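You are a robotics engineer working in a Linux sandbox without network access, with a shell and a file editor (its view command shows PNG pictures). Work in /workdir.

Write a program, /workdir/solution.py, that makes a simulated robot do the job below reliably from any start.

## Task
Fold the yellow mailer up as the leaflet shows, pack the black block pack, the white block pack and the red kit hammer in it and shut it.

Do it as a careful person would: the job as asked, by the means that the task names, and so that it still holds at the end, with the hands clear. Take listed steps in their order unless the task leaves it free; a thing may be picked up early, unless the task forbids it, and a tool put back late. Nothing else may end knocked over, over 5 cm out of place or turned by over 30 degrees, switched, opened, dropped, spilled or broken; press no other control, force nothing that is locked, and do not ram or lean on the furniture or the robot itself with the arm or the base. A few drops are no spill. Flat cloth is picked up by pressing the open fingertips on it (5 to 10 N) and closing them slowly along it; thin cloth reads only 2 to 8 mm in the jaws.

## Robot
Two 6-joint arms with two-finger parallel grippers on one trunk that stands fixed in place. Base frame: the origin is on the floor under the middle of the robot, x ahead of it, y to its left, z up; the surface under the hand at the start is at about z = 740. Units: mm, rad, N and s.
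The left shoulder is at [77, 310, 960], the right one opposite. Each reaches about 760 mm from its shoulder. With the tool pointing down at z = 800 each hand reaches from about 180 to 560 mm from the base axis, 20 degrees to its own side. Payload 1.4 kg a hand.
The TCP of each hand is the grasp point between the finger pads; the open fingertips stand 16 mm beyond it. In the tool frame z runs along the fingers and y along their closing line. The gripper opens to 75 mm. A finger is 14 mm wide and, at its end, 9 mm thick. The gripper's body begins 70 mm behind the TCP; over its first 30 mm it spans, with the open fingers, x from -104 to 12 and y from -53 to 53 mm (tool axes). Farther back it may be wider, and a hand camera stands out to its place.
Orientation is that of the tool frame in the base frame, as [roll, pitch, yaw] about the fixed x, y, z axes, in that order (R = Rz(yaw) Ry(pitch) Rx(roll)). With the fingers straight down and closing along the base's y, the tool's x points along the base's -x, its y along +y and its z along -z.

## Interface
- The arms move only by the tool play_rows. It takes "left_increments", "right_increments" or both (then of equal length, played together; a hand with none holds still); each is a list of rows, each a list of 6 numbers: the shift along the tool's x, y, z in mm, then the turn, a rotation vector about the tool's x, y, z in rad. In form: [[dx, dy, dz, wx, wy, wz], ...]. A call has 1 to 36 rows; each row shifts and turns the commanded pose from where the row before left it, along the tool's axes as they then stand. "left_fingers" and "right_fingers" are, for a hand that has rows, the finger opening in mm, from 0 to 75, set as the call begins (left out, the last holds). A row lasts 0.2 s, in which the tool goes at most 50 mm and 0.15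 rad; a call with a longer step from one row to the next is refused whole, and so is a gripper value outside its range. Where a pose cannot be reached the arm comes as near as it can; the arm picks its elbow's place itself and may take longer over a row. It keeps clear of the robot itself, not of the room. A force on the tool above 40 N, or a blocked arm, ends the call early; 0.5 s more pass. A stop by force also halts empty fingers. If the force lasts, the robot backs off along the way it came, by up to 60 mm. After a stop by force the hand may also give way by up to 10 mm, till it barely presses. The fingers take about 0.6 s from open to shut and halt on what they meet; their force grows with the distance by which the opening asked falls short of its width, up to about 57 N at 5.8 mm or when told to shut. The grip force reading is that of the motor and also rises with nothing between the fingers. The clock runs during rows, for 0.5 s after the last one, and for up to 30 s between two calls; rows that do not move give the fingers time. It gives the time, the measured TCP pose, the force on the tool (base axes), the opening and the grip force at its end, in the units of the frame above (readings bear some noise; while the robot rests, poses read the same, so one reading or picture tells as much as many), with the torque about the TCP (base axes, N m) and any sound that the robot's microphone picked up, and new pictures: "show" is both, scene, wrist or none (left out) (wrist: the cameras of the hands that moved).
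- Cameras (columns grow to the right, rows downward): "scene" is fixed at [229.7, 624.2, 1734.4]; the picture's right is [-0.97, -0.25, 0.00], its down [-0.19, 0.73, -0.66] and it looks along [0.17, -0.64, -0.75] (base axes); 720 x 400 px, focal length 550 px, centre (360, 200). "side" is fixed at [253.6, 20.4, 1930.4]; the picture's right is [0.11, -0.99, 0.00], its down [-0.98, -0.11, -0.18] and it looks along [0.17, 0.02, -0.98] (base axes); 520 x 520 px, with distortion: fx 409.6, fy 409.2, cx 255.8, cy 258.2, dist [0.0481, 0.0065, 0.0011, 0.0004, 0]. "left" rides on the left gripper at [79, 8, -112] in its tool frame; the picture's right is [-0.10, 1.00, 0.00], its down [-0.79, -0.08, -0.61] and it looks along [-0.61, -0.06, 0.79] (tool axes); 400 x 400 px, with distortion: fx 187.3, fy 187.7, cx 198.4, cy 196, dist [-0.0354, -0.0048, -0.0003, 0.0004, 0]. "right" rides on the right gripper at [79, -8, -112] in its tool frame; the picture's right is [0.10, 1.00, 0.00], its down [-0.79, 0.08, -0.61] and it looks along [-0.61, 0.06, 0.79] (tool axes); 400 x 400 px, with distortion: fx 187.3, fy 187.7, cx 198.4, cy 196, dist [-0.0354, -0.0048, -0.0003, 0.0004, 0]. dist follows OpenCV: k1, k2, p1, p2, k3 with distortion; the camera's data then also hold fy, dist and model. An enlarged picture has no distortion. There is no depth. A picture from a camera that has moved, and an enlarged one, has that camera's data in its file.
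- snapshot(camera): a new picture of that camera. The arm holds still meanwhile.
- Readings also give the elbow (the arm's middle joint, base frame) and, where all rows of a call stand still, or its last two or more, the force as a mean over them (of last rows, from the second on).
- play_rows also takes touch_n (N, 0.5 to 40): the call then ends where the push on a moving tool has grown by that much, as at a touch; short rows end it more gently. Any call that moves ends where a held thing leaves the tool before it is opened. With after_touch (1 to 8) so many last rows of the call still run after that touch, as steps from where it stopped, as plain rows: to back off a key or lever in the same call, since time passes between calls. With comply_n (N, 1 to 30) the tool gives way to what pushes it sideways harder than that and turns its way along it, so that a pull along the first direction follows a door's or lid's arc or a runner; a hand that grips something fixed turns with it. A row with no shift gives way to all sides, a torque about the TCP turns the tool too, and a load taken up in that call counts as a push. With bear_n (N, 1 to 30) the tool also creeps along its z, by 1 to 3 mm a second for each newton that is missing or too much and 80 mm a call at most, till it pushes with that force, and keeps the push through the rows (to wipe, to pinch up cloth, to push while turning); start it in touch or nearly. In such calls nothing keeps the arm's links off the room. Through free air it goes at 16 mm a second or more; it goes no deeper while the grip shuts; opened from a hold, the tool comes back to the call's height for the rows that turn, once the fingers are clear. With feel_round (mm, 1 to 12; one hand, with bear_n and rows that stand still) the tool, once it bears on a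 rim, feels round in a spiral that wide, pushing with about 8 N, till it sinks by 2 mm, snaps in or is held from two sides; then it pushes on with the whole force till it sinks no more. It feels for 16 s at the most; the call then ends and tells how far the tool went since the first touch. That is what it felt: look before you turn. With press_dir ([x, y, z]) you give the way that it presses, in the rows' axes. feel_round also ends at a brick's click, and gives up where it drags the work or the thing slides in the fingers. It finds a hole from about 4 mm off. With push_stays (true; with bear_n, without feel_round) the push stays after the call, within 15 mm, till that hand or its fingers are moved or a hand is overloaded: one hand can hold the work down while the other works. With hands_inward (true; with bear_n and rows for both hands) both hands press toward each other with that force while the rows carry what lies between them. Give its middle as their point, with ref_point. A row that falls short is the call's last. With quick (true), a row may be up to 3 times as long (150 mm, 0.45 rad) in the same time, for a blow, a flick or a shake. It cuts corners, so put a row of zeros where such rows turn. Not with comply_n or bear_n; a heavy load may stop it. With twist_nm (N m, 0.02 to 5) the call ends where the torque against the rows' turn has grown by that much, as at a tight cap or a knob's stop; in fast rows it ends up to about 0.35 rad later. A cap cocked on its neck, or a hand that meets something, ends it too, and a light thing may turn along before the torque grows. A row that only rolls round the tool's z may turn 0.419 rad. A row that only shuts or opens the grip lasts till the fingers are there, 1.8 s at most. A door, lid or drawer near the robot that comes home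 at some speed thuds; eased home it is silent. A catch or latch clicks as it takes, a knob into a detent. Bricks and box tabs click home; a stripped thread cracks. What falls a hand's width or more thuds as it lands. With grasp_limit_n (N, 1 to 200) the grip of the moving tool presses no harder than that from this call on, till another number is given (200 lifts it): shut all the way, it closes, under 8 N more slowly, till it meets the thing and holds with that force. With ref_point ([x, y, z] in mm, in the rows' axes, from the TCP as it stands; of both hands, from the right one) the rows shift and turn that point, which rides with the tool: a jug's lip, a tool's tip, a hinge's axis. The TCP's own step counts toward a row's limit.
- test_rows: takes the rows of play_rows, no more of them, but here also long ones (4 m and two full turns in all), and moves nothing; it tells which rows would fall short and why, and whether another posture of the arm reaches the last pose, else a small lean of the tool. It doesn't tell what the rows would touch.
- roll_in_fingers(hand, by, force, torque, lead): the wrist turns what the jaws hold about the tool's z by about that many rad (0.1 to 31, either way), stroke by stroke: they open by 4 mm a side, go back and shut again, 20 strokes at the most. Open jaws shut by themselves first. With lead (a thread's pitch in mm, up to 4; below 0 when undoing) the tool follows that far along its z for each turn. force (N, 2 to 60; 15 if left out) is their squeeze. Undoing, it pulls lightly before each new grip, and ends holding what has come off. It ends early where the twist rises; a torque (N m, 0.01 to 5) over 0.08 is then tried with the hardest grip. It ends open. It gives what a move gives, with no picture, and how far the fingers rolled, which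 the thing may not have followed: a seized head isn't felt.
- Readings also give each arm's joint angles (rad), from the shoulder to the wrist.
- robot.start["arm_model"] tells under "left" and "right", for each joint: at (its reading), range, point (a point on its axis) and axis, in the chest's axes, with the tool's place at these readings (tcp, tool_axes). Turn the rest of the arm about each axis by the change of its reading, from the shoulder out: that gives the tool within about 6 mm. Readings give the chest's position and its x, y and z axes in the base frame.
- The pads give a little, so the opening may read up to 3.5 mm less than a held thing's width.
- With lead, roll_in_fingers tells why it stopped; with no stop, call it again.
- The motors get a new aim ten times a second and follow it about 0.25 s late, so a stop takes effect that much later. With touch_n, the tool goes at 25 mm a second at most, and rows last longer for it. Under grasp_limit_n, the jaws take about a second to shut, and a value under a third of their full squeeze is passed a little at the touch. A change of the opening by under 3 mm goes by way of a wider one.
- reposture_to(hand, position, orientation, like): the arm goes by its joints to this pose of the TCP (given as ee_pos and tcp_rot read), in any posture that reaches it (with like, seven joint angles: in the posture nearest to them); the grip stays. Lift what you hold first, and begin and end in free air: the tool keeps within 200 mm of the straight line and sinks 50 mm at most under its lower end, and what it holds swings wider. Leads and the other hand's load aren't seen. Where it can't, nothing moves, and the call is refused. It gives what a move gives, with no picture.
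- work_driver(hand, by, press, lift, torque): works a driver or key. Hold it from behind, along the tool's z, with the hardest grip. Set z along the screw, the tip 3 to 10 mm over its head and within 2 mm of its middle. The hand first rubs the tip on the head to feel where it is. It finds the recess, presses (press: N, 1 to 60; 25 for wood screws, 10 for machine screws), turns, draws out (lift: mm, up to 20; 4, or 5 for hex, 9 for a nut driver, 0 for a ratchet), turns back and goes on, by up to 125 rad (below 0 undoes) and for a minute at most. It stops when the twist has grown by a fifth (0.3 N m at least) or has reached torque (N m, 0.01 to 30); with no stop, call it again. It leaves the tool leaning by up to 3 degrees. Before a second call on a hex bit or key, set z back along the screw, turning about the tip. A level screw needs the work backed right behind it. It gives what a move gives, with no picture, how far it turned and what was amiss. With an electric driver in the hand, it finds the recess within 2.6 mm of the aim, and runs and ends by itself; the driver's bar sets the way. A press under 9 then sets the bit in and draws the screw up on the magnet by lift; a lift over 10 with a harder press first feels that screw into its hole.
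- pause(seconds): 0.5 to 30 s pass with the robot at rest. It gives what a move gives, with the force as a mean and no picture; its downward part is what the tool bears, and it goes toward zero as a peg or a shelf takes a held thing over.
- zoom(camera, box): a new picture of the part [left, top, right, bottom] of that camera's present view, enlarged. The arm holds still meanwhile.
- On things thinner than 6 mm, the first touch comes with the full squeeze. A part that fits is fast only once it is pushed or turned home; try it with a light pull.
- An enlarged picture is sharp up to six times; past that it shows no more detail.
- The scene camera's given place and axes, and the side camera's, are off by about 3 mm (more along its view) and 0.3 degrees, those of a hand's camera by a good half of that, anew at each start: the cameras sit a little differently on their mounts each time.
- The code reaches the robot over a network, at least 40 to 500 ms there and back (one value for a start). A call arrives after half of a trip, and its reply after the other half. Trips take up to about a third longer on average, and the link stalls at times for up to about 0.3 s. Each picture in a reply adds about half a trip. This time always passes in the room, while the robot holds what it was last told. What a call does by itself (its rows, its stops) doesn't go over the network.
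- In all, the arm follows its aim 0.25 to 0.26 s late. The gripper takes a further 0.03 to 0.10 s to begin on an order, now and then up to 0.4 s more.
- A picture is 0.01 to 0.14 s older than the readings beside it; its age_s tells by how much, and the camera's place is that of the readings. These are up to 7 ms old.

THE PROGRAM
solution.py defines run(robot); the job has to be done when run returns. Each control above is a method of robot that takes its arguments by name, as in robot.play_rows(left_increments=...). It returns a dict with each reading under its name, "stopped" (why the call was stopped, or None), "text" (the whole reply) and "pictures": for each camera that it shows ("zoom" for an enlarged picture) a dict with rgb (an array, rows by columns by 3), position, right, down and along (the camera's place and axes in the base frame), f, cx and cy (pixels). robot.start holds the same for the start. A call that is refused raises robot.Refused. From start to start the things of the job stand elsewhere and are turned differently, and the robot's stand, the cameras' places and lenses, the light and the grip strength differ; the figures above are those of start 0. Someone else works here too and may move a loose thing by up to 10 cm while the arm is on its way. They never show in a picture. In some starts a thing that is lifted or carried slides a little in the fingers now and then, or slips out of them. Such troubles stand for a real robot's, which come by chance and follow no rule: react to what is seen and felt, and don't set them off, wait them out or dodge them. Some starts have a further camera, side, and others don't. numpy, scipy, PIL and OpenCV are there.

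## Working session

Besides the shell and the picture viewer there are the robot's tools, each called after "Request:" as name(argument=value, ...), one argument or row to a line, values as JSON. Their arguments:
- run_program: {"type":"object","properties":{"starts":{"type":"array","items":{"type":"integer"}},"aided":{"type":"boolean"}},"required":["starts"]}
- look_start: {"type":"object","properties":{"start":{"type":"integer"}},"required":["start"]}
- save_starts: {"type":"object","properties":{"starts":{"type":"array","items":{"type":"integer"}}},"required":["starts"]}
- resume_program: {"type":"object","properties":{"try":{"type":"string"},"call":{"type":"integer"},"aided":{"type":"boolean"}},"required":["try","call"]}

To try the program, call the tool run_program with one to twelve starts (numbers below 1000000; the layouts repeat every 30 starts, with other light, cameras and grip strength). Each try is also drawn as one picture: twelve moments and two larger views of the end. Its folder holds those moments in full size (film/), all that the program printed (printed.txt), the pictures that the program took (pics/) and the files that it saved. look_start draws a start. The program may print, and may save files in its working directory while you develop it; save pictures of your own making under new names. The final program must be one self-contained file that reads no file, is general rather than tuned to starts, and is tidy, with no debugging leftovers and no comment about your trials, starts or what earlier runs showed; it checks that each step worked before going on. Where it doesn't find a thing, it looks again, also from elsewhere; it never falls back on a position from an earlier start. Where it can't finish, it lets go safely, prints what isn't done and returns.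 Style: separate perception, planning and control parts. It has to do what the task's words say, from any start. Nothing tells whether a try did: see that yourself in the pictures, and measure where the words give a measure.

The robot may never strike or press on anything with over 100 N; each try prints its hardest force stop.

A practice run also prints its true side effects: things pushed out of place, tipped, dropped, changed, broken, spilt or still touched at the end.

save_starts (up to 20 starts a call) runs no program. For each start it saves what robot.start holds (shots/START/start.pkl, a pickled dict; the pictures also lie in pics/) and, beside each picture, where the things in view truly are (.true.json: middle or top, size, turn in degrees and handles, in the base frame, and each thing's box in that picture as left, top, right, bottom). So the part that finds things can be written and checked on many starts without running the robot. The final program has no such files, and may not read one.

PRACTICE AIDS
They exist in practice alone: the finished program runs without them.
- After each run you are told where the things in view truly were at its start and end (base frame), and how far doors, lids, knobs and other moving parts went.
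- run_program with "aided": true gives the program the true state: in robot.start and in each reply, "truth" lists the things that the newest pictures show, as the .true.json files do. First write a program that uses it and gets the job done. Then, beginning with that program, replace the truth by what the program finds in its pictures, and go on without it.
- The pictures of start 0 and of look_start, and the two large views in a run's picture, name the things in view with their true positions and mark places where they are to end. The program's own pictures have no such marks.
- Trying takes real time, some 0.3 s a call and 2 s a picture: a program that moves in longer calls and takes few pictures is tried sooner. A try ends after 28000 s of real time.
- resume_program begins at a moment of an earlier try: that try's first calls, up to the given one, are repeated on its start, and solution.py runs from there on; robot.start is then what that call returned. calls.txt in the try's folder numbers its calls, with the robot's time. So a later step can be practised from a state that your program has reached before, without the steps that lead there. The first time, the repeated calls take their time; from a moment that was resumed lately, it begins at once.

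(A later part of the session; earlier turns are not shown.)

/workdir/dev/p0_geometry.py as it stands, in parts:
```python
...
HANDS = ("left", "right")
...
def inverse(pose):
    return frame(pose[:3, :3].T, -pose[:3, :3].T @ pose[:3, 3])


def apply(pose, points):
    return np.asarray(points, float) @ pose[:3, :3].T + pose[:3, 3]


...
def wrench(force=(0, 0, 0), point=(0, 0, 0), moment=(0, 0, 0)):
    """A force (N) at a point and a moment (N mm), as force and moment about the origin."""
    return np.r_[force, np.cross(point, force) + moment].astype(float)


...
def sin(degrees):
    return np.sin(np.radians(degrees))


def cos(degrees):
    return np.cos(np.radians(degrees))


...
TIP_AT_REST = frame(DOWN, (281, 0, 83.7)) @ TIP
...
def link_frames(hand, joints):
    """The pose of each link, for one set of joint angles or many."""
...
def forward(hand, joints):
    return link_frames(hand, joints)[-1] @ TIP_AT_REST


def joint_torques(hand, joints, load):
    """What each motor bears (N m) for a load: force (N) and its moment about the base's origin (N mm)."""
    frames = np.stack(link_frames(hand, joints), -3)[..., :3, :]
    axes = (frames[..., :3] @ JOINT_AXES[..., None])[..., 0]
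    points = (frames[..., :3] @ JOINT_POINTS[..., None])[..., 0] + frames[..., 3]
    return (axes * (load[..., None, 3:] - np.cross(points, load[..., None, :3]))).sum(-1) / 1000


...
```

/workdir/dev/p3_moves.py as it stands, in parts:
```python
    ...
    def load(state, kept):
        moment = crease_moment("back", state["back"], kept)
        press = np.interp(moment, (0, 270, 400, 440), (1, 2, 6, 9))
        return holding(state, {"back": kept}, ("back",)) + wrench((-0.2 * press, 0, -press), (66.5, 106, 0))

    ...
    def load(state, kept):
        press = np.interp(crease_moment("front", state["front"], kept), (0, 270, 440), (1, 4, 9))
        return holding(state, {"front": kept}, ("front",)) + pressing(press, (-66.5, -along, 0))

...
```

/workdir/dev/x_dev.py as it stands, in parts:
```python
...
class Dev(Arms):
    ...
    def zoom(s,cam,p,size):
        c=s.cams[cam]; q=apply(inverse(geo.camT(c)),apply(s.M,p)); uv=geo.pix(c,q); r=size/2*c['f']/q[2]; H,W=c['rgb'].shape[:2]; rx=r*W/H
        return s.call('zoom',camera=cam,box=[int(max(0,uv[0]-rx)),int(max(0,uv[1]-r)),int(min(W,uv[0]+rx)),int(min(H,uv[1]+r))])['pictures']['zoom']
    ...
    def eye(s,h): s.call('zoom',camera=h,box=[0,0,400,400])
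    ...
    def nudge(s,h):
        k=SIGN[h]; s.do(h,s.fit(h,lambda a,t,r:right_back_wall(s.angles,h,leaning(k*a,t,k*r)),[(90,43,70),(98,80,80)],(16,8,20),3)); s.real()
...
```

```bash
cd /workdir; cat dev/x_dev.py; cat dev/geo.py; cat dev/mk.sh dev/show.sh dev/planx.py
```

```text
# ---------------------------------------------------------------- dev harness
import pickle,sys,os
sys.path.insert(0,'/workdir/dev')
import geo
np.set_printoptions(precision=1,suppress=True,linewidth=200)
LOG=open('log.txt','w')
def log(*a): print(*a,file=LOG,flush=True)
def aim(az,tilt,roll=0): return rot_z(az)@rot_y(-tilt)@rot_z(roll)@DOWN
def MM(x,y,yaw): return frame(rot_z(yaw),(x,y,740))
def brief(o,n=2): return ' | '.join('%d %s@%s'%x for x in sorted(o)[:n])
class Dev(Arms):
    def __init__(s,robot):
        super().__init__(robot); s.n=0; s.angles={}; s.truth={t['name']:t for t in robot.start['truth']}
    def save(s,name,quiet=False):
        pickle.dump({k:v for k,v in s.__dict__.items() if k not in('robot','errors')+(('cams',) if quiet else ())}|{'ev':{h:s.errors[h].values for h in HANDS},'reply':dict(s.reply,pictures={})},open(name+'.pkl','wb'))
        if not quiet: print('saved',name,'at call',s.n)
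    def load_(s,path):
        d=pickle.load(open('/workdir/runs/'+path+'.pkl','rb'))
        if 'cams' not in d: d['cams']=pickle.load(open('/workdir/runs/040_start0/carried.pkl','rb'))['cams']
        if 'cmd' in d: d['command']=d['cmd']; d['reply']=d['r']
        s.__dict__.update(d)
        for h in HANDS: s.errors[h].values=d['ev'][h]
    def call(s,name,**k):
        s.n+=1; r=super().call(name,**k)
        if 'time' in r:
            for l in r['text'].split('\n'):
                if not l.startswith(('stops so far','time:','left_','right_','chest ','left joints allow','right joints allow')): log('   TEXT',l)
        if 'truth' in r: s.truth={t['name']:t for t in r['truth']}
        if 'time' in r: s.save('a%d'%s.n,True)
        return r
    def sync(s):
        t=s.truth['yellow mailer']; s.M=MM(*t['centre'][:2],t['yaw']+90)
    def state(s):
        m=s.truth.get('yellow mailer')
        return (str([*m['centre'],m['yaw']+90,m['tilt']]).replace('.0','') if m else '')+' '+' '.join(''.join(w[0] for w in n.split()[2:])+'=%d'%t['now'] for n,t in s.truth.items() if 'now' in t and abs(t['now'])>=1.5 and s.shown(n,t['now']))
    def lid(s):
        for k,t in s.truth.items():
            if 'lid wing' in k: return round(np.degrees(np.arcsin(-np.dot(t['axis'],s.M[:3,0])*np.sign(t['axis'][2]))))
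    def shown(s,n,v):
        s.last=getattr(s,'last',{}); new=abs(s.last.get(n,0)-v)>=1.5
        if new: s.last[n]=v
        return new
    def note(s,h,name):
        t=(inverse(s.M)@s.tip(h)); g=inverse(s.M)@s.aim(h); q=s.joints(h); tq=np.radians(solve_joints(h,s.command[h])[0]-q)*JOINT_STIFFNESS
        J=np.array([joint_torques(h,q,wrench(e,s.tip(h)[:3,3])) for e in s.M[:3,:3].T]).T; W=1/np.array([.5,.5,.5,.15,.15,.15]); f=np.linalg.lstsq(J*W[:,None],tq*W,rcond=None)[0]
        log(s.n,name,h[0],np.round(t[:3,3]).astype(int),'err',np.round(t[:3,3]-g[:3,3]).astype(int),'%.0fdeg'%gap(t,g)[1],'f',f,'w',s.width(h),'|',s.state())
    def things(s):
        s.seen=getattr(s,'seen',{}); s.seen.update({k:v for k,v in s.truth.items() if 'pack' in k or 'hammer' in k})
        return np.array([(*apply(MM(*t['centre'][:2],t['yaw']),(a*(t['size'][0]/2-8),b*(t['size'][1]/2-8),12)),3) for k,t in s.seen.items() if not k.startswith('goal') for a in np.linspace(-1,1,6) for b in np.linspace(-1,1,4)]).reshape(-1,4)
    def other(s,h): return np.vstack([s.balls('left' if h=='right' else 'right'),s.things()])
    def do(s,h,steps,go=True,force=False):
        o=margins(h,s.M,s.angles,steps,s.other(h))
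        if min(o)[0]<4: log('  plan',brief(o))
        if min(o)[0]<-3 and not force: raise RuntimeError('plan')
        if go: s.goto(h,s.M@steps[0].ways[0].pose,steps[0].fingers)
        for st in steps:
            s.play(h,s.M,st)
            if st.name not in('over','press','open','away'): s.note(h,st.name)
            for w in st.ways: s.angles=w.angles or s.angles
    def fit(s,h,f,seeds,strides,enough=8,oth=None):
        oth=s.other(h) if oth is None else oth; v,b=search(lambda *p:soft_least([m[0] for m in margins(h,s.M,s.angles,f(*p),oth)]),seeds,strides,enough); log('  fit',np.round(v),'%.0f'%b); return f(*v)
    def goto(s,h,T,opening=None):
        a=s.aim(h); best=None; oth=s.other(h)
        for st in [[T]]+[[shifted(a,z*UP),shifted(T,z2*UP),T] for z,z2 in((40,40),(0,80),(80,0),(100,100),(160,160))]+[[shifted(a,60*UP),PARK[h],shifted(T,60*UP),T]]:
            q=[solve_joints(h,x)[0] for x in [a]+st]; m=99
            if len(st)>1 and min(reach_margin(h,x) for x in st[:-1])<6: continue
            for qa,qb in zip(q,q[1:]):
                B=arm_balls(h,np.linspace(qa,qb,12),75 if opening is None else opening); m=min(m,card_gap(moved_balls(inverse(s.M),B),[s.angles])[0],plate_gap(B[:,:HAND_COUNT])-10,ball_gap(B,oth)-15)
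            if best is None or m>best[0]+3: best=(m,st)
            if m>15: break
        if best[0]<8: log('  TRANSIT',round(best[0]))
        if best[0]<-6: raise RuntimeError('transit')
        s.glide(h,best[1],opening); s.resync(h)
    def resync(s,h):
        q=solve_joints(h,s.command[h])[0]; e=gap(s.command[h],read_tip(s.reply,h))
        if e[0]>8 or e[1]>2:
            log('  RESYNC',q-s.joints(h)); raise RuntimeError('resync'); T=s.command[h]@inverse(TIP)
            s.call('reposture_to',hand=h,position=T[:3,3].tolist(),orientation=Rotation.from_matrix(T[:3,:3]).as_euler('xyz').tolist(),like=list(s.reply[h+'_joint angles']))
    def park(s,h): s.goto(h,PARK[h])
    def zoom(s,cam,p,size):
        c=s.cams[cam]; q=apply(inverse(geo.camT(c)),apply(s.M,p)); uv=geo.pix(c,q); r=size/2*c['f']/q[2]; H,W=c['rgb'].shape[:2]; rx=r*W/H
        return s.call('zoom',camera=cam,box=[int(max(0,uv[0]-rx)),int(max(0,uv[1]-r)),int(min(W,uv[0]+rx)),int(min(H,uv[1]+r))])['pictures']['zoom']
    def look(s,p=(0,0,50),size=420,cams=('scene','side')):
        for cam in cams: s.zoom(cam,p,size)
    def eye(s,h): s.call('zoom',camera=h,box=[0,0,400,400])
    def mount(s,h):
        k=SIGN[h]; u,_,v=np.linalg.svd(np.array([[-.1*k,1,0],[-.79,-.08*k,-.61],[-.61,-.06*k,.79]]).T); return inverse(TIP)@frame(u@v,(79,8*k,-112))
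    def peek(s,h,p,d,dist,half=70,rolls=range(0,360,45)):
        def f(roll,a,b):
            return [Step('look',[Way(frame(pointing(-unit(d),(1,0.01,0))@rot_z(roll)@rot_x(a)@rot_y(b),np.add(p,dist*unit(d)))@inverse(s.mount(h)),angles=s.angles)],75)]
        st=s.fit(h,f,[(r,0,0) for r in rolls],(20,8,8),10); s.goto(h,s.M@st[0].ways[0].pose,75); s.call('pause',seconds=.5)
        q=apply(inverse(s.tip(h)@s.mount(h))@s.M,p); uv=q[:2]/q[2]*187+(198,196); r=half*187/q[2]
        return s.call('zoom',camera=h,box=[int(np.clip(x,0,400)) for x in(*(uv-r),*(uv+r))])
    def carry(s,h,to,pace=10):
        G=inverse(s.M)@s.aim(h); rel=inverse(s.M)@to
        log('  carry reach',[int(reach_margin(h,s.M@blend(np.eye(4),rel,k)@G)) for k in(0,.5,1)])
        L=move_wrench(inverse(s.M),s.load[h]); s.play(h,s.M,Step('carry',[Way(blend(np.eye(4),rel,k)@G,move_wrench(blend(np.eye(4),rel,k),L)) for k in np.linspace(0,1,8)],pace=pace)); s.M=to; s.note(h,'carry')
    def drag(s,h,xy,f=9,at=(0,0)):
        G=frame(pointing((0,0,-1),s.M[:3,:3].T@(-1,0,0)),(*at,3)); d=s.M[:3,:3].T@np.r_[xy-s.M[:2,3],0]; t=('table',*PANELS)
        s.do(h,[Step('over',[Way(shifted(G,60*UP)),Way(shifted(G,10*UP))],0,touch=t),Step('press',[Way(G),Way(G,pressing(f,G[:3,3]))],0,pace=3,touch=t),
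           Step('drag',[Way(shifted(G,k*d),wrench(unit(d)*.33*(f+1)-f*UP,G[:3,3]+k*d)) for k in(0,1)],0,pace=8,touch=t),Step('off',[Way(shifted(G,d),pressing(f/2,G[:3,3]+d)),Way(shifted(G,d)),Way(shifted(G,d+50*UP))],0,touch=t)]); s.sync()
    def hold(s,h,work=(),press=5,to=90,reach=47):
        k=SIGN[h]; o='left' if h=='right' else 'right'
        def f(along,side,cam):
            st=pinch(s.angles,'front',reach,along,side,cam)
            return st+[swing('front',course(s.angles,('front',),[s.angles['front'],to+.01]),reach,along,side,cam,[NO_LOAD]*9)]
        s.do(h,s.fit(h,f,[(-58*k,32*k,-k)],(0,6,0),6)); s.press(h,press); s.sync()
    def press(s,h,f):
        T=inverse(s.M)@s.aim(h); s.play(h,s.M,Step('press',[Way(T,pressing(f,T[:3,3]))])); s.note(h,'pressed')
    def real(s):
        for n in PANELS:
            for k,t in s.truth.items():
                if 'now' in t and k.endswith('mailer '+{'front':'front wall','back':'back wall','tuck':'tuck flap'}.get(n,n.replace('outer','outer wall').replace('top','wall top').replace('inner','inner wall').replace('wing','lid wing'))): s.angles[n]=t['now']
        s.sync()
    def ear(s,h,e):
        k=SIGN[h]; f=lambda a0,t0,r0,a1,t1,r1:push_round(s.angles,f'{h} {e} ear',(k*a0,t0,k*r0),(k*a1,t1,k*r1),146 if (h,e)==('left','back') else 138,48,24,SETTING)
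        s.do(h,s.fit(h,f,[(100,30,180,90,45,180),(100,5,0,74,30,0),(104,42,90,134,56,90),(116,34,30,174,18,80),(72,46,75,144,56,110)],(16,8,20,16,8,20),6)); s.real()
    def nudge(s,h):
        k=SIGN[h]; s.do(h,s.fit(h,lambda a,t,r:right_back_wall(s.angles,h,leaning(k*a,t,k*r)),[(90,43,70),(98,80,80)],(16,8,20),3)); s.real()
    def rim(s,h):
        s.do(h,s.fit(h,lambda t,u:press_rim(s.angles,h,t,u),[(28,-10)],(4,0),3)); s.real()
    def wing(s,h):
        st=s.fit(h,lambda l,p,a:fold_wing(s.angles,h,l,p,a),[(70,0,65),(59,2,65)],(8,10,0),3); w=st[1].ways
        s.do(h,[st[0]]+[Step('push',w[i:i+5],None,66,touch=st[1].touch) for i in range(0,20,5)]+st[2:]); s.real()
    def flap(s,h,look=()):
        o='left' if h=='right' else 'right'; k=SIGN[h]
        st=s.fit(h,lambda a,b,c:roll_wall(s.angles,h,a,b,c),[(0,24,-8)],(0,4,0),3)
        G=inverse(s.M)@s.aim(o); L=move_wrench(inverse(s.M),s.load[o]); up=hinge((0,-k*108,0),(k,0,0),11)
        s.play(o,s.M,Step('tip',[Way(G),Way(up@G)],pace=6)); s.note(o,'tipped')
        s.do(h,st[:2])
        s.play(o,s.M,Step('tip',[Way(G),Way(G,L)],pace=6)); s.note(o,'down')
        for i,x in enumerate(st[2:]):
            s.do(h,[x],go=False,force=True)
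            if i in look: s.eye(h)
            if abs((inverse(s.M)@s.tip(h))[2,3]-(inverse(s.M)@s.aim(h))[2,3])>32: s.look(size=300); raise RuntimeError('stuck')
        s.real()
    def both(s,n,lead,low,high,**st):
        L=st[lead]; N=len(L.ways); d=None
        for i in list(range(0,N,n))+[N-1]:
            w=L.ways[i:i+n][-1]; s.angles=w.angles; d=-UP if lead=='left' else crease_frames(s.angles)['lid'][:3,2]
            s.follow({h:[Way(s.M@w.pose,move_wrench(s.M,w.load+wrench((h==lead)*s.extra*d,w.pose[:3,3]))) for w in x.ways[i:i+n]] for h,x in st.items()},L.pace)
            for h in st: s.note(h,L.name)
            D=s.M[:3,:3]@d; s.extra=np.clip(s.extra+.8*D@(s.aim(lead)-s.tip(lead))[:3,3]/(D@compliance(lead,s.joints(lead))@D),low,high)
            log('    lid',s.lid(),'want',round(s.angles['lid']),round(s.angles['tuck']),'extra %.1f'%s.extra)
    def crease(s,h='left'):
        s.do(h,s.fit(h,lambda a,sd:crease_tuck(s.angles,a,sd,1,85,-10),[(65,-30)],(0,6),4)); s.real()
    def tuck(s):
        s.angles.update(back=90.5,lid=s.lid()); A=dict(s.angles); s.extra=0
        f=lambda a,t,r,a1,t1,r1:push_tuck(A,(a,t,r),(a1,t1,r1),0)
        w=s.fit('left',f,[(104,43,-110,160,30,-80)],(16,8,20,16,8,20),5,())
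        r=s.fit('right',lambda a,t,r:steady_lid(A,leaning(a,t,r),0),[(-82,47,-80),(-74,37,0)],(16,8,20),6,swept('left',s.M,w[2:]))
        s.do('left',w[:1]); s.both(3,'left',-.5,3,left=w[1]); s.extra=0; s.do('right',r[:2],force=True); s.note('right','steady'); log('lid',s.lid())
        s.both(3,'right',-2,3,left=w[2],right=r[2]); s.look(size=300,cams=('scene',)); s.both(2,'right',-2,4,left=w[3],right=r[3]); s.look(size=300,cams=('scene',))
        s.follow({h:[Way(s.M@w.pose,move_wrench(s.M,w.load)) for w in x.ways] for h,x in (('left',w[4]),('right',r[4]))}); s.real(); s.angles['lid']=s.lid(); log('lid',s.lid()); s.save('entered')
        s.unpress('right'); s.park('right'); s.real(); s.angles['lid']=s.lid(); log('lid',s.lid(),s.state()); s.look(size=300)
        s.do('left',s.fit('left',lambda a,t,r:press_lid(s.angles,leaning(a,t,r),0),[(130,25,90),(130,25,-90)],(16,8,20),6)); s.note('left','end'); log('lid',s.lid())
    def unpress(s,h):
        T=inverse(s.M)@s.aim(h); s.play(h,s.M,Step('off',[Way(T),Way(shifted(T,12*UP)),Way(shifted(T,60*UP))]))
    def release(s,h,opening=50,up=55):
        T=inverse(s.M)@s.aim(h)
        s.play(h,s.M,Step('open',[Way(T)],opening,rows=2)); s.play(h,s.M,Step('away',[Way(backed(T,up))],pace=15)); s.note(h,'released')
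PARK={h:frame(aim(0,10),[330,-500 if h=='right' else 250,980]) for h in HANDS}
import numpy as np, cv2
from scipy.spatial.transform import Rotation as Rot
from scipy.optimize import least_squares
from scipy.ndimage import map_coordinates
np.set_printoptions(precision=2,suppress=True,linewidth=200)
DOWN=np.diag([-1.,1,-1])
def Rz(a): return Rot.from_euler('z',a,degrees=True).as_matrix()
def Ry(a): return Rot.from_euler('y',a,degrees=True).as_matrix()
def Rx(a): return Rot.from_euler('x',a,degrees=True).as_matrix()
def TT(R=np.eye(3),p=(0,0,0)):
    T=np.eye(4);T[:3,:3]=R;T[:3,3]=p;return T
def inv(T): return TT(T[:3,:3].T,-T[:3,:3].T@T[:3,3])
def ap(T,P): return np.asarray(P)@T[:3,:3].T+T[:3,3]
def about(p,a,ang):
    R=Rot.from_rotvec(np.array(a,float)*ang).as_matrix(); return TT(R,np.array(p)-R@p)
SIDE={'left':1,'right':-1}
JP=np.array([[60,0,-41],[80,0,0],[80,0,264],[325,0,324],[364.5,0,250],[325,0,214.7]],float)
JA=np.array([[0,0,1],[0,1,0],[0,1,0],[0,1,0],[1,0,0],[0,0,1]],float)
def joints(r,h):
    q=np.array(r[h+'_joint angles'])[[0,1,3,4,5,6]]-np.array([0,0,1,1,1,0])*np.pi/2; s=SIDE[h]
    return q*[-s,1,1,1,s,s]
def chain(h,q):
    T=TT(p=[0,300*SIDE[h],960]); out=[]
    for i in range(6): T=T@about(JP[i],JA[i],q[i]); out.append(T)
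    return out
def fk(h,q): return chain(h,q)[-1]@TT(DOWN,[281,0,83.7])
def tool(r,h): return TT(Rot.from_euler('xyz',r[h+'_tcp_rot']).as_matrix(),r[h+'_ee_pos'])
def camT(c): 
    R=np.array([c['right'],c['down'],c['along']]).T; u,_,v=np.linalg.svd(R); return TT(u@v,c['position'])
def pix(c,Q):
    x,y=Q[...,0]/Q[...,2],Q[...,1]/Q[...,2]
    if 'dist' in c:
        k1,k2,p1,p2,k3=c['dist']; r=np.minimum(x*x+y*y,3); g=1+k1*r+k2*r*r+k3*r**3
        x,y=x*g+2*p1*x*y+p2*(r+2*x*x),y*g+p1*(r+2*y*y)+2*p2*x*y
    return np.stack([c['f']*x+c['cx'],c.get('fy',c['f'])*y+c['cy']],-1)
HALF=[(-137.7,11),(-137.7,106),(-135.5,106),(-133,143),(-119.5,167.5),(-74,167.5),(-69.7,163.5),None,(-68.2,168),(-68.2,180.2),(-64,180.2),(-61,255.3),(-48,255.3),None,(-22,255.3),(22,255.3),None,(48,255.3),(61,255.3),(64,180.2),(68.2,180.2),(68.2,168),None,(69.7,163.5),(74,167.5),(119.5,167.5),(133,143),(135.3,110),None,(142,104),(144.5,113),(152.5,128),(171,145),(194.5,159),(239,159),(260,98),(267.3,98),None,(268,92.7),(310,92.7),(319,91),(326,86),(330.7,79),(332.5,70),(332.5,0)]
def outline(step=5):
    P=[];N=[]
    segs=[(a,b) for a,b in zip(HALF,HALF[1:]) if a and b]
    for s in (-1,1):
        o=[(21,99.7),(49,99.7),(49,104.3),(21,104.3)]
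        q=[(s*u,v) for u,v in o][::s]
        segs+=[(q[0],q[1]),(q[2],q[3]),(q[1],q[2]),(q[3],q[0])]
    for a,b in segs:
        a=np.array(a,float);b=np.array(b,float);L=np.linalg.norm(b-a);n=max(1,int(L/step));d=(b-a)/L
        for t in (np.arange(n)+.5)/n:
            for s in(1,-1):
                p=a+t*(b-a); P.append([p[0],s*p[1],2.8]); N.append([-d[1],s*d[0],0])
    return np.array(P),np.array(N)
def yellow(rgb):
    f=rgb.astype(np.float32); return (f[...,0]+f[...,1])/2-f[...,2]
def ymask(rgb):
    f=cv2.GaussianBlur(rgb.astype(np.float32),(0,0),.7); return (f[...,2]<.5*f[...,1])&(f[...,0]>60)&(f[...,1]>.62*f[...,0])&(f[...,1]<f[...,0])
def delta(x): return TT(Rot.from_rotvec(x[3:6]).as_matrix(),x[:3])
def edgefit(c,T,ranges=(25,14,8,4,3,2)):
    """T: mailer->camera"""
    P,N=outline(); Y=cv2.GaussianBlur(yellow(c['rgb']),(0,0),.7); H,W=Y.shape; Mk=ymask(c['rgb']).astype(np.float32); G=c['rgb'].astype(np.float32).max(2)
    for rg in ranges:
        Q=ap(T,P); uv=pix(c,Q); n=pix(c,ap(T,P+N*.5))-uv; t=pix(c,ap(T,P+np.cross(N,[0,0,1])*.5))-uv
        t/=np.linalg.norm(t,axis=1)[:,None]; m=np.stack([-t[:,1],t[:,0]],1); m*=np.sign((m*n).sum(1))[:,None]
        ok=(Q[:,2]>30)&(uv[:,0]>3)&(uv[:,0]<W-4)&(uv[:,1]>3)&(uv[:,1]<H-4)
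        if 'self' in c: ok[ok]&=~c['self'][uv[ok,1].astype(int),uv[ok,0].astype(int)]
        s=np.arange(-rg,rg+.01,.25); S=uv[:,None]+s[None,:,None]*m[:,None]
        def at(I,o): return map_coordinates(I,[S[...,1]+o*m[:,None,1],S[...,0]+o*m[:,None,0]],order=1,mode='nearest')
        g=(at(Y,-.75)-at(Y,.75))*at(Mk,-2)
        if 'self' in c: g*=1-at(c['self'].astype(np.float32),0)
        k=(g*np.exp(-.5*(s/rg)**2)).argmax(1); i=np.arange(len(k)); ok&=g[i,k]>14
        for _ in range(6):
            k=np.clip(k,1,len(s)-2); k=k+(g[i,k+1]>g[i,k])*1-(g[i,k-1]>g[i,k])*1
        k=np.clip(k,1,len(s)-2); w=np.maximum(g-.6*g[i,k][:,None],0)*(abs(s[None]-s[k][:,None])<1.6)
        e=uv+m*((w*s).sum(1)/(w.sum(1)+1e-9))[:,None]
        f=lambda x:((pix(c,ap(T@delta(x*[1,1,1,.01,.01,.01]),P[ok]))-e[ok])*m[ok]).sum(1)
        r=least_squares(f,np.zeros(6),loss='cauchy',f_scale=max(.3,rg/8)); T=T@delta(r.x*[1,1,1,.01,.01,.01])
    return T,r.fun,ok,uv
#!/bin/bash
cd /workdir; cat dev/p[0-9]_*.py dev/x_dev.py - > solution.py
#!/bin/bash
# show.sh [cols] [H] : log and zoom montage of the newest run
r=$(ls -d /workdir/runs/* | tail -1); cut -c1-190 $r/log.txt; cd $r/pics 2>/dev/null || exit; python3 /workdir/dev/mont.py /workdir/pics/m.png ${1:-4} ${2:-300} $(ls *zoom.png | tail -${3:-16})
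import glob,os
os.chdir('/tmp')
exec(''.join(open(f).read() for f in sorted(glob.glob('/workdir/dev/p[0-9]_*.py')))+open('/workdir/dev/x_dev.py').read())
import itertools as it
def best(h,Ms,A,f,opts,strides,n=2,other=(),enough=15):
    mg=lambda *p:(lambda st:sum((margins(h,M,A,st,other) for M in Ms),[]))(f(*p))
    sc=lambda *p:soft_least([m[0] for m in mg(*p)])
    top=sorted(((sc(*o),o) for o in opts),reverse=True)[:n]; out=[]
    for _,o in top:
        v,b=search(sc,[o],strides,enough,3); out.append('(%s) %s'%(','.join('%d'%round(x) for x in v),brief(mg(*v))))
    return h[0]+' '+'  ;  '.join(out)
```

```bash
cd /workdir; cat /tmp/b.py; cat runs/085_start0/solution.py | sed -n '/^def run/,$p'; ls /tmp/*.pkl; cat runs/057_start0/solution.py | sed -n '/^def run/,$p'
```

```text
exec(open('/workdir/dev/planx.py').read())
P,N=geo.outline()
for run in ('085_start0','085_start3'):
  V=pickle.load(open(f'/workdir/runs/{run}/views.pkl','rb')); out=[]
  for h in HANDS:
    vs=[v for v in V if v['h']==h]; mx=np.max([v['c']['rgb'].max(2) for v in vs],0); mask=cv2.dilate((mx<125).astype(np.uint8),np.ones((9,9)))>0
    E=ArmErrors(h); views=[]
    for i,v in enumerate(vs):
      c=v['c']; c['self']=mask; mount=inverse(v['tip'])@geo.camT(c); T0=inverse(E.true_camera(v['q'],mount))@v['M']
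      Mk=cv2.GaussianBlur(geo.ymask(c['rgb']).astype(np.float32),(0,0),2); best=None; rr=range(-9,10) if len(views)<5 else range(-3,4)
      for a in rr:
        for b in rr:
          for g in (-3,0,3):
            T=frame(rot_x(a)@rot_y(b)@rot_z(g))@T0; ii=geo.pix(c,apply(T,P-N*5));o=geo.pix(c,apply(T,P+N*5))
            sc=(map_coordinates(Mk,ii.T[::-1],order=1,mode='constant')-map_coordinates(Mk,o.T[::-1],order=1,mode='constant')).sum()
            if best is None or sc>best[0]: best=(sc,T)
      T,res,ok,uv=geo.edgefit(c,best[1],(12,8,6,4,3,2,2))
      views.append((v['q'],mount,v['M']@inverse(T))); e=E.fit(views[-12:])
      out.append(dict(h=h,q=v['q'],cmd=v['cmd'],mount=mount,seen=views[-1][2],n=ok.sum(),res=np.median(abs(res))))
    e=E.fit(views); print(run,h,E.values,'\n err',np.round(e,1),'\n n',[o['n'] for o in out[-len(vs):]],np.median([o['res'] for o in out]))
  pickle.dump(out,open(f'/tmp/{run}.pkl','wb'))
def run(robot):
    d=Dev(robot); d.sync(); d.things(); rng=np.random.default_rng(1); P,N=geo.outline(); out=[]
    for h in HANDS: d.glide(h,[PARK[h]])
    for h in HANDS:
        T=[]; k=SIGN[h]
        while len(T)<42:
            p=(rng.uniform(280,520),d.M[1,3]+rng.uniform(-200,150)+(100 if k>0 else 0),rng.uniform(830,960)); t=frame(leaning(rng.uniform(0,360),60*rng.uniform()**.7,rng.uniform(0,360)),p)
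            if reach_margin(h,t)<12: continue
            B=arm_balls(h,solve_joints(h,t)[0],75)
            if (B[:,2]-B[:,3]).min()<805 or B[:,0].max()>600 or B[:HAND_COUNT,1].min()<-500 or plate_gap(B[:HAND_COUNT])<30 or ball_gap(B,d.other(h))<50: continue
            q=apply(inverse(t@d.mount(h))@d.M,P); uv=q[:,:2]/q[:,2:]
            if ((q[:,2]>0)&(abs(uv[:,0])<1)&(uv[:,1]>-1)&(uv[:,1]<.1)).mean()<.35: continue
            T.append(t)
        while T:
            q=d.joints(h); t=T.pop(int(np.argmin([abs(solve_joints(h,x)[0]-q).max() for x in T])))
            try: d.goto(h,t,75)
            except RuntimeError: d.command[h]=d.command[h]; continue
            c=robot.snapshot(camera=h)['pictures'][h]
            out.append(dict(h=h,q=d.joints(h),cmd=solve_joints(h,d.command[h])[0],tip=read_tip(d.reply,h),c=c,M=d.M))
        d.park(h)
    pickle.dump(out,open('views.pkl','wb'))
/tmp/085_start0.pkl
/tmp/085_start3.pkl
def run(robot):
    d=Dev(robot); d.load_('040_start0/carried'); d.sync(); e='left back ear'
    def bw(t=''): log(t,d.reply['time'],{k[14:]:v['now'] for k,v in d.truth.items() if ('back' in k or 'lid' in k) and 'now' in v})
    d.do('left',raise_front_wall(d.angles,-50,35,-1)); d.release('left'); d.real(); d.park('left')
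    d.do('right',span(d.angles,e,-35,-15,1,62)); d.real()
    d.do('right',stand_up(d.angles,e,-28,-15,1,0.5,20)); d.release('right'); d.real()
    w=raise_back_wall(d.angles)
    d.do('right',d.fit('right',lambda a,t:staying(press_on(d.angles,(0,-215,2.8),leaning(a,t,0),50,9),w),[(-138,20)],(16,8),6,swept('left',d.M,w))[:-1]); d.real()
    w=raise_back_wall(d.angles); w[-2].hold=0
    d.do('left',w[:-1]); bw('swung'); d.save('swung'); d.unpress('right'); d.note('left','alone')
    st=d.fit('right',lambda a,t,r:lean_on_wall(d.angles,leaning(a,t,r),-45),[(-110,20,r) for r in(0,90,-90,180)],(16,8,20),8)
    d.do('right',st[:1]); bw('over')
    more=swing(e,course(d.angles,('back',e),[(148,-45),(158,-45)],2),40,-50,26,1,[wrench((0,0,-3),(66.5,106,0))]*9)
    log(brief(margins('left',d.M,d.angles,[more],())))
    d.do('right',[Step('lean',st[1].ways[:2],0,pace=4,touch=st[1].touch)],go=False,force=True); bw('touch')
    d.follow({h:[Way(d.M@x.pose,move_wrench(d.M,x.load)) for x in ways] for h,ways in(('left',more.ways),('right',st[1].ways[2:]))},4); d.note('right','both'); bw('both')
    d.call('pause',seconds=12); d.note('right','held'); d.note('left','held'); bw('held'); d.look(size=300)
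    home=w[-1]; d.follow({'left':[Way(d.M@x.pose,move_wrench(d.M,x.load)) for x in more.ways[::-1]+home.ways[:1]],'right':[Way(d.M@x.pose,move_wrench(d.M,x.load)) for x in st[2].ways]},6); d.note('right','off'); bw('off')
    d.angles['back']=140; d.park('right')
    d.do('left',[home],go=False,force=True); d.release('left'); d.real(); bw('released'); d.save('walls')
    d.hold('left',press=1); d.sync(); d.carry('left',MM(400,-240,-10),5); d.press('left',5); d.real(); bw('carried'); d.save('held')
```

```bash
cd /tmp; cat > c1.py <<'E'
exec(open('/workdir/dev/planx.py').read())
np.set_printoptions(precision=2,suppress=True,linewidth=220)
def grav(h,q):
    F=link_frames(h,q); T=F[-1]@TIP_AT_REST
    ms=[(1,1.2,apply(F[1],(80,0,150))),(2,1.0,apply(F[2],(220,0,320))),(3,.45,apply(F[3],(365,0,270))),(4,.4,apply(F[4],(330,0,230))),(5,.75,apply(T,(-35,0,-110)))]
    t=np.zeros(6)
    for k,m,p in ms:
        t+=joint_torques(h,q,wrench((0,0,-9.81*m),p))*(np.arange(6)<=k)
    return t
def run(name,feat,prior):
  print('==',name)
  for r in ('085_start0','085_start3'):
    V=pickle.load(open(f'/tmp/{r}.pkl','rb'))
    for h in HANDS:
        vs=[v for v in V if v['h']==h]
        for v in vs: v['g']=grav(h,v['q'])
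        Q=np.array([v['q'] for v in vs]); X=np.array([feat(v) for v in vs]); S=np.array([v['seen']@inverse(v['mount']) for v in vs]); n=X.shape[2]
        def res(x):
            T=nudge(x[:6])@forward(h,Q+X@x[12:])@nudge(x[6:12])
            D=np.linalg.inv(T)@S
            e=np.c_[D[:,:3,3],4*np.degrees(Rotation.from_matrix(D[:,:3,:3]).as_rotvec())]
            return np.r_[e.ravel(),x/np.r_[[15]*3,[1]*3,[3]*3,[.3]*3,prior]]
        f=least_squares(res,np.zeros(12+n),loss='soft_l1',f_scale=1); e=f.fun[:6*len(vs)].reshape(-1,6); d=np.linalg.norm(e[:,:3],axis=1)
        print(r[-1],h[0],'med %.2f p90 %.2f rot %.2f'%(np.median(d),np.percentile(d,90),np.median(np.linalg.norm(e[:,3:],axis=1))/4),f.x)
I=np.eye(6)
run('base',lambda v:I,[3]*6)
run('grav',lambda v:np.c_[I,np.diag(v['g'])[:,1:]],[3]*6+[1]*5)
run('sign',lambda v:np.c_[I,np.diag(np.tanh(v['g']/.1))[:,3:]],[3]*6+[1]*3)
run('scale',lambda v:np.c_[I,np.diag(v['q']/57)],[3]*6+[1]*6)
run('lag',lambda v:np.c_[I,np.diag(v['cmd']-v['q'])],[3]*6+[1]*6)
run('sin',lambda v:np.c_[I,np.diag(sin(v['q'])),np.diag(cos(v['q']))],[3]*6+[1]*12)
E
python3 c1.py
```

```text
== base
0 l med 1.25 p90 2.28 rot 0.24 [ 6.88  4.11 -0.45  0.23 -0.99 -0.08  0.18  0.36 -1.67  0.06 -0.02  0.01  0.38  1.2  -0.03 -2.25 -0.91 -1.65]
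0 r med 1.06 p90 1.97 rot 0.26 [20.55 -1.17 -2.33 -0.07 -1.17  0.28 -0.91  1.16 -2.73 -0.08 -0.17 -0.03 -0.08  0.72  0.78  0.02 -0.15  4.24]
3 l med 1.36 p90 2.78 rot 0.22 [ 0.96  4.74 -2.06  0.13  0.39 -0.07  2.43  3.5  -4.63 -0.13 -0.17 -0.04 -0.59 -0.27 -0.08  1.28  1.45  4.08]
3 r med 1.32 p90 1.88 rot 0.30 [15.92  2.22 -4.72 -0.07 -0.38  0.19  0.57 -0.4  -5.4  -0.15 -0.15 -0.02 -0.73  0.22  0.05  2.81  0.67  2.36]
== grav
0 l med 1.13 p90 2.15 rot 0.20 [11.27 -2.18 -0.32 -0.12 -1.25 -0.17  0.14  0.33 -0.84  0.05  0.02  0.01  0.46  0.6   0.45 -2.29 -0.91 -1.66  0.05 -0.05  0.33  0.72  1.53]
0 r med 0.95 p90 1.64 rot 0.20 [25.96  0.09 -2.02  0.01 -1.5   0.31 -0.92  1.16 -1.52 -0.07 -0.16 -0.03 -0.08  0.54  0.71  0.05 -0.2   4.23  0.04 -0.    0.47  0.72  0.58]
3 l med 1.21 p90 2.62 rot 0.22 [ 3.99 -0.24 -3.09 -0.12  0.23 -0.15  2.36  3.46 -4.23 -0.14 -0.14 -0.04 -0.52 -1.17  0.56  1.34  1.47  4.07  0.06 -0.08  0.3   0.47  1.26]
3 r med 1.07 p90 1.58 rot 0.23 [20.86  3.25 -4.37 -0.01 -0.7   0.22  0.58 -0.4  -3.84 -0.19 -0.13 -0.02 -0.77  0.11 -0.16  2.89  0.66  2.39  0.04  0.    0.51  0.65  0.32]
== sign
0 l med 1.32 p90 2.10 rot 0.21 [10.95 -0.5   1.37 -0.06 -1.26 -0.16  0.29  0.35 -1.25  0.06 -0.01  0.01  0.43  1.57  0.03 -2.41 -0.91 -1.63  0.14  0.16  0.35]
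0 r med 0.91 p90 1.72 rot 0.21 [24.7  -0.89 -1.5  -0.05 -1.43  0.3  -0.86  1.11 -1.87 -0.07 -0.17 -0.03 -0.08  0.99  0.77 -0.13 -0.14  4.23  0.24  0.18  0.19]
3 l med 1.36 p90 2.65 rot 0.21 [ 4.14  0.53 -0.36 -0.14  0.18 -0.15  2.48  3.46 -4.2  -0.13 -0.18 -0.04 -0.54  0.08 -0.06  1.    1.47  4.09  0.28  0.12  0.32]
3 r med 1.12 p90 1.69 rot 0.25 [19.65  2.61 -3.5  -0.04 -0.63  0.21  0.62 -0.47 -4.3  -0.15 -0.14 -0.02 -0.77  0.5   0.03  2.65  0.7   2.38  0.23  0.16  0.17]
== scale
0 l med 1.18 p90 2.08 rot 0.19 [10.98 -1.32 -0.64 -0.08 -1.25 -0.17  0.09  0.34 -1.25  0.06 -0.01  0.01  0.39  1.08 -0.01 -2.24 -0.94 -1.67 -0.11  0.33 -0.04 -0.28 -0.34 -0.07]
0 r med 1.03 p90 1.84 rot 0.24 [23.4  -0.14 -3.09  0.   -1.37  0.3  -1.06  1.14 -2.21 -0.07 -0.19 -0.03 -0.05  0.79  0.59  0.03 -0.2   4.22 -0.13  0.07 -0.14 -0.43 -0.26  0.02]
3 l med 1.21 p90 2.50 rot 0.18 [ 3.41  0.24 -2.42 -0.15  0.2  -0.16  2.26  3.42 -4.95 -0.14 -0.19 -0.04 -0.78 -0.16 -0.36  1.45  1.44  4.04 -0.35  0.33  0.04 -0.14 -0.27 -0.03]
3 r med 1.17 p90 1.79 rot 0.25 [17.66  2.86 -6.37 -0.03 -0.54  0.2   0.52 -0.38 -4.65 -0.17 -0.15 -0.02 -0.73  0.29 -0.46  2.99  0.65  2.39 -0.19  0.1  -0.12 -0.56 -0.19 -0.  ]
== lag
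0 l med 1.18 p90 2.02 rot 0.22 [ 7.65  1.95  0.53  0.09 -1.07 -0.1   0.1   0.34 -1.48  0.06 -0.01  0.01  0.42  1.39 -0.05 -2.28 -0.89 -1.68 -0.31  0.01  0.03 -0.1  -0.41 -0.  ]
0 r med 0.96 p90 1.78 rot 0.23 [20.25 -1.06 -2.54 -0.05 -1.16  0.27 -0.83  1.05 -2.68 -0.06 -0.17 -0.03 -0.1   0.75  0.66  0.13 -0.17  4.23 -0.31 -0.06 -0.01 -0.15 -0.03 -0.1 ]
3 l med 1.37 p90 2.55 rot 0.19 [ 1.27  4.15 -1.57  0.08  0.36 -0.08  2.31  3.58 -4.2  -0.15 -0.18 -0.04 -0.59 -0.2  -0.12  1.3   1.44  4.08 -0.29 -0.03 -0.07 -0.15 -0.22 -0.16]
3 r med 1.24 p90 1.82 rot 0.23 [16.51  2.27 -4.72 -0.09 -0.42  0.19  0.67 -0.29 -5.35 -0.14 -0.14 -0.02 -0.73  0.32  0.01  2.76  0.69  2.35 -0.37 -0.1  -0.11 -0.24 -0.14 -0.28]
== sin
0 l med 1.16 p90 2.10 rot 0.19 [10.91 -1.48 -0.66 -0.1  -1.25 -0.18  0.09  0.3  -1.19  0.06 -0.02  0.01  0.35  1.13 -0.1  -2.29 -0.84 -1.71 -0.18  0.44  0.01 -0.53 -0.36 -0.11  0.   -0.06  0.   -0.04 -0.1   0.07]
0 r med 0.95 p90 1.79 rot 0.22 [23.58 -0.3  -3.31 -0.01 -1.38  0.31 -1.07  1.1  -2.16 -0.06 -0.2  -0.03  0.05  0.85  0.48  0.08 -0.51  4.23 -0.16  0.11 -0.12 -0.67 -0.33  0.01 -0.12 -0.1   0.09 -0.14  0.35 -0.02]
3 l med 1.15 p90 2.44 rot 0.19 [ 3.37 -0.11 -2.28 -0.17  0.2  -0.14  2.26  3.38 -4.83 -0.13 -0.19 -0.04 -0.57 -0.11 -0.49  1.24  1.59  4.04 -0.29  0.43  0.09 -0.46 -0.27 -0.06 -0.22 -0.07  0.08  0.09 -0.15 -0.01]
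3 r med 1.12 p90 1.87 rot 0.23 [17.63  2.67 -6.25 -0.03 -0.55  0.21  0.53 -0.36 -4.47 -0.16 -0.15 -0.02 -0.65  0.26 -0.2   2.57  0.47  2.4  -0.24  0.12 -0.22 -1.06 -0.23 -0.01 -0.1   0.06 -0.29  0.25  0.22 -0.02]
```

```bash
cd /workdir; python3 - <<'E'
import json,pickle,numpy as np,cv2
for n in range(20):
    t=json.load(open(f'shots/{n}/pics/000_side.true.json'))['things']
    s=pickle.load(open(f'shots/{n}/start.pkl','rb'))
    m=[x for x in t if x['name']=='yellow mailer']
    c=s['pictures']['left'];r=s['pictures']['right']
    print(n,m[0]['centre'] if m else None,m[0]['size'] if m else None,s['chest position'],round(c['f']),round(r['f']),c['rgb'].shape, np.round(np.array(s['chest axes'])[2],3),[x['size'] for x in t if 'pack' in x['name'] or 'hammer' in x['name']][:3])
ims=[]
for run in ('085_start0','085_start3'):
  V=pickle.load(open(f'runs/{run}/views.pkl','rb'))
  for h in('left','right'):
    a=np.array([v['c']['rgb'] for v in V if v['h']==h]); ims.append(cv2.resize(np.median(a,0).astype(np.uint8)[170:,:],None,fx=2,fy=2,interpolation=cv2.INTER_CUBIC))
cv2.imwrite('pics/m.png',np.vstack([np.hstack(ims[:2]),np.hstack(ims[2:])])[...,::-1])
E
```

```text
0 [382.0, -214.0, 741.0] [216.0, 133.0, 3.0] [-0.1, -0.0, 960.0] 187 187 (400, 400, 3) [0. 0. 1.] [[88.0, 54.0, 17.0], [88.0, 54.0, 17.0], [120.0, 58.0, 16.0]]
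1 [374.0, -225.0, 741.0] [216.0, 133.0, 3.0] [0.1, 0.0, 960.0] 187 187 (400, 400, 3) [0. 0. 1.] [[88.0, 54.0, 17.0], [88.0, 54.0, 17.0], [120.0, 58.0, 16.0]]
2 [423.0, -228.0, 741.0] [216.0, 133.0, 3.0] [0.0, 0.0, 960.0] 187 187 (400, 400, 3) [0. 0. 1.] [[88.0, 54.0, 17.0], [88.0, 54.0, 17.0], [120.0, 58.0, 16.0]]
3 [330.0, -202.0, 741.0] [216.0, 133.0, 3.0] [-0.1, -0.1, 959.9] 187 187 (400, 400, 3) [0. 0. 1.] [[88.0, 54.0, 17.0], [88.0, 54.0, 17.0], [120.0, 58.0, 16.0]]
4 [431.0, -262.0, 741.0] [216.0, 133.0, 3.0] [0.1, -0.1, 960.1] 187 187 (400, 400, 3) [0. 0. 1.] [[88.0, 54.0, 17.0], [88.0, 54.0, 17.0], [120.0, 58.0, 16.0]]
5 [451.0, -257.0, 741.0] [216.0, 133.0, 3.0] [0.0, -0.1, 960.1] 187 187 (400, 400, 3) [0. 0. 1.] [[88.0, 54.0, 17.0], [88.0, 54.0, 17.0], [120.0, 58.0, 16.0]]
6 [372.0, -120.0, 741.0] [216.0, 133.0, 3.0] [0.1, 0.1, 960.1] 187 187 (400, 400, 3) [0. 0. 1.] [[88.0, 54.0, 17.0], [88.0, 54.0, 17.0], [120.0, 58.0, 16.0]]
7 [404.0, -243.0, 741.0] [216.0, 133.0, 3.0] [-0.0, 0.1, 960.0] 187 187 (400, 400, 3) [0. 0. 1.] [[88.0, 54.0, 17.0], [88.0, 54.0, 17.0], [120.0, 58.0, 16.0]]
8 [317.0, -217.0, 741.0] [216.0, 133.0, 3.0] [0.0, -0.0, 960.1] 187 187 (400, 400, 3) [0. 0. 1.] [[88.0, 54.0, 17.0], [88.0, 54.0, 17.0], [120.0, 58.0, 16.0]]
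9 [363.0, -97.0, 741.0] [216.0, 133.0, 3.0] [-0.0, -0.1, 959.8] 187 187 (400, 400, 3) [0. 0. 1.] [[88.0, 54.0, 17.0], [88.0, 54.0, 17.0], [120.0, 58.0, 16.0]]
10 [441.0, -199.0, 741.0] [216.0, 133.0, 3.0] [-0.0, 0.2, 960.0] 187 187 (400, 400, 3) [0. 0. 1.] [[88.0, 54.0, 17.0], [88.0, 54.0, 17.0], [120.0, 58.0, 16.0]]
11 [396.0, -294.0, 741.0] [216.0, 133.0, 3.0] [-0.0, -0.0, 960.0] 187 187 (400, 400, 3) [0. 0. 1.] [[88.0, 54.0, 17.0], [88.0, 54.0, 17.0], [120.0, 58.0, 16.0]]
12 [404.0, -240.0, 741.0] [216.0, 133.0, 3.0] [0.1, 0.0, 960.1] 187 187 (400, 400, 3) [0. 0. 1.] [[88.0, 54.0, 17.0], [88.0, 54.0, 17.0], [120.0, 58.0, 16.0]]
13 [380.0, -107.0, 741.0] [216.0, 133.0, 3.0] [0.2, -0.0, 960.0] 187 187 (400, 400, 3) [0. 0. 1.] [[88.0, 54.0, 17.0], [88.0, 54.0, 17.0], [120.0, 58.0, 16.0]]
14 [405.0, -179.0, 741.0] [216.0, 133.0, 3.0] [0.1, 0.1, 960.0] 187 187 (400, 400, 3) [0. 0. 1.] [[88.0, 54.0, 17.0], [88.0, 54.0, 17.0], [120.0, 58.0, 16.0]]
15 [398.0, -217.0, 741.0] [216.0, 133.0, 3.0] [0.0, 0.1, 960.1] 187 187 (400, 400, 3) [0. 0. 1.] [[88.0, 54.0, 17.0], [88.0, 54.0, 17.0], [120.0, 58.0, 16.0]]
16 [385.0, -174.0, 741.0] [216.0, 133.0, 3.0] [0.0, 0.0, 959.9] 187 187 (400, 400, 3) [0. 0. 1.] [[88.0, 54.0, 17.0], [88.0, 54.0, 17.0], [120.0, 58.0, 16.0]]
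17 [353.0, -228.0, 741.0] [216.0, 133.0, 3.0] [0.1, 0.0, 959.9] 187 187 (400, 400, 3) [0. 0. 1.] [[88.0, 54.0, 17.0], [88.0, 54.0, 17.0], [120.0, 58.0, 16.0]]
18 [353.0, -218.0, 741.0] [216.0, 133.0, 3.0] [-0.2, 0.1, 960.0] 187 187 (400, 400, 3) [0. 0. 1.] [[88.0, 54.0, 17.0], [88.0, 54.0, 17.0], [120.0, 58.0, 16.0]]
19 [343.0, -207.0, 741.0] [216.0, 133.0, 3.0] [-0.2, 0.0, 960.0] 187 187 (400, 400, 3) [0. 0. 1.] [[88.0, 54.0, 17.0], [88.0, 54.0, 17.0], [120.0, 58.0, 16.0]]
```

View /workdir/pics/m.png

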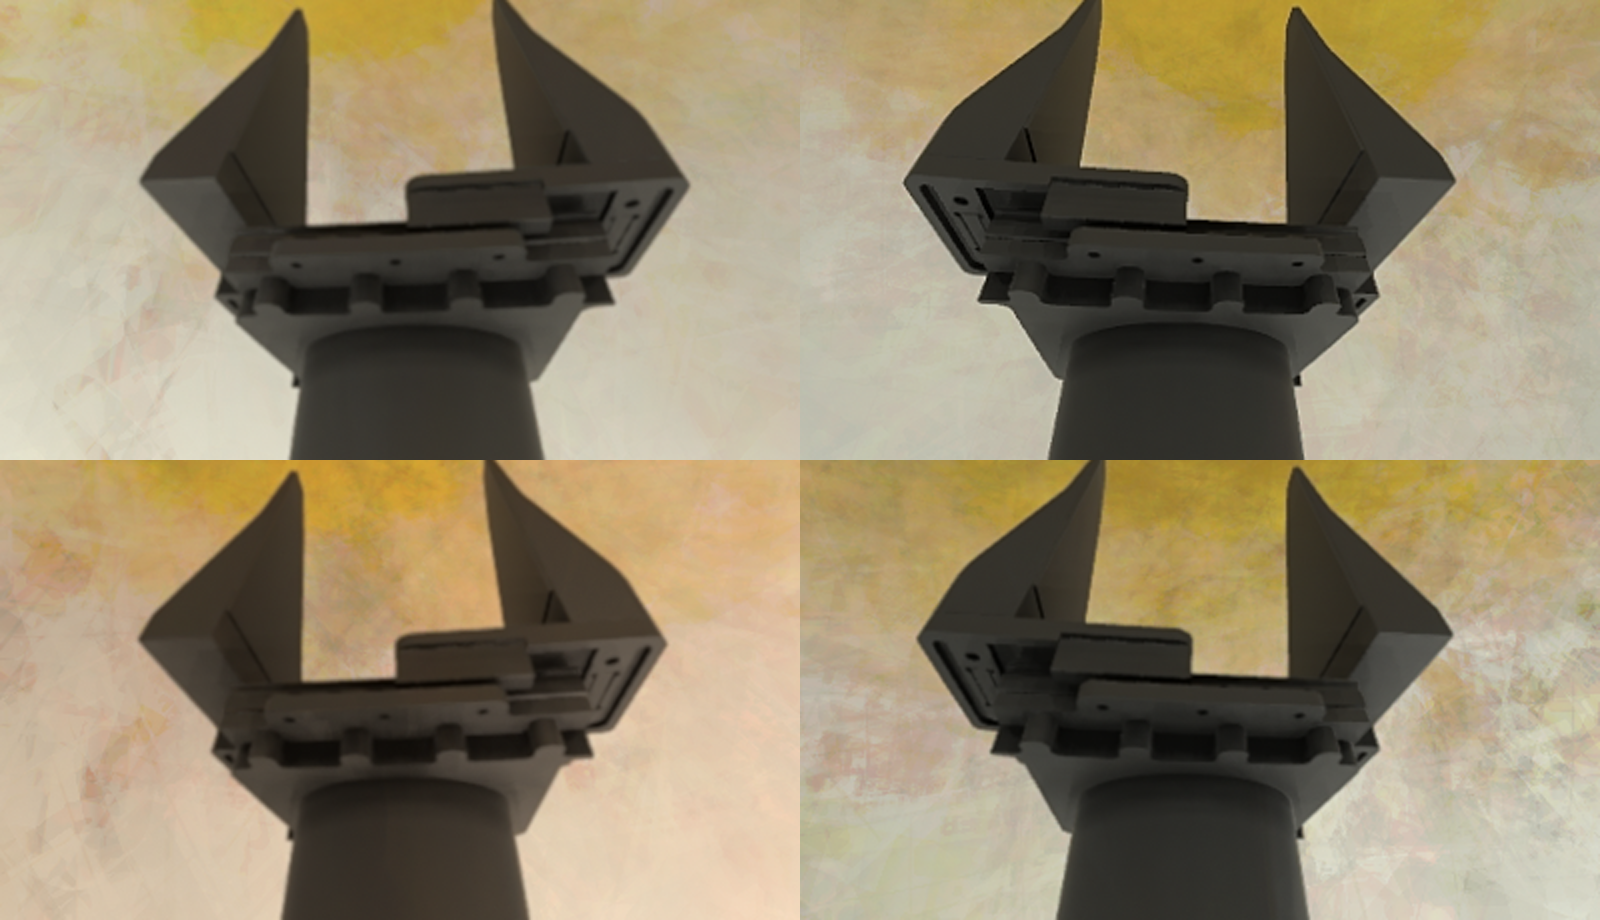

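```bash
cd /workdir; python3 - <<'E'
import glob,json,cv2,numpy as np
fs=[]
for f in sorted(glob.glob('runs/0[5678]*/pics/*zoom.json')):
    c=json.load(open(f))
    if c['position'][2]<1200: fs.append(f)
print(len(fs),[f[5:8]+f.split('/')[-1][:3] for f in fs]); print(open(fs[0]).read()[:600]); print(cv2.imread(fs[0].replace('.json','.png')).shape)
E
ls runs/084_start0/pics | head -20; python3 -c "
import cv2,glob
for f in sorted(glob.glob('/workdir/runs/084_start0/pics/*zoom.png')): print(cv2.imread(f).shape)"
```

```text
33 ['050192', '050195', '050198', '050202', '051203', '051209', '053185', '053188', '053191', '054185', '054188', '055197', '055201', '055204', '056213', '058198', '060202', '060205', '061202', '062201', '062204', '062207', '063212', '063220', '063224', '064227', '066248', '066251', '066256', '067263', '067270', '079411', '079412']
{"position": [301.9, -90.0, 887.0], "right": [0.2526, 0.94, -0.2294], "down": [0.4745, 0.0862, 0.876], "along": [0.8433, -0.3301, -0.4243], "f": 153.4, "cx": 198.2, "cy": 193.8, "age_s": 0.036}
(400, 400, 3)
489_zoom.json
489_zoom.png
505_zoom.json
505_zoom.png
510_zoom.json
510_zoom.png
514_zoom.json
514_zoom.png
515_zoom.json
515_zoom.png
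523_zoom.json
523_zoom.png
524_zoom.json
524_zoom.png
(400, 720, 3)
(400, 720, 3)
(400, 720, 3)
(400, 720, 3)
(520, 520, 3)
(400, 720, 3)
(520, 520, 3)
```

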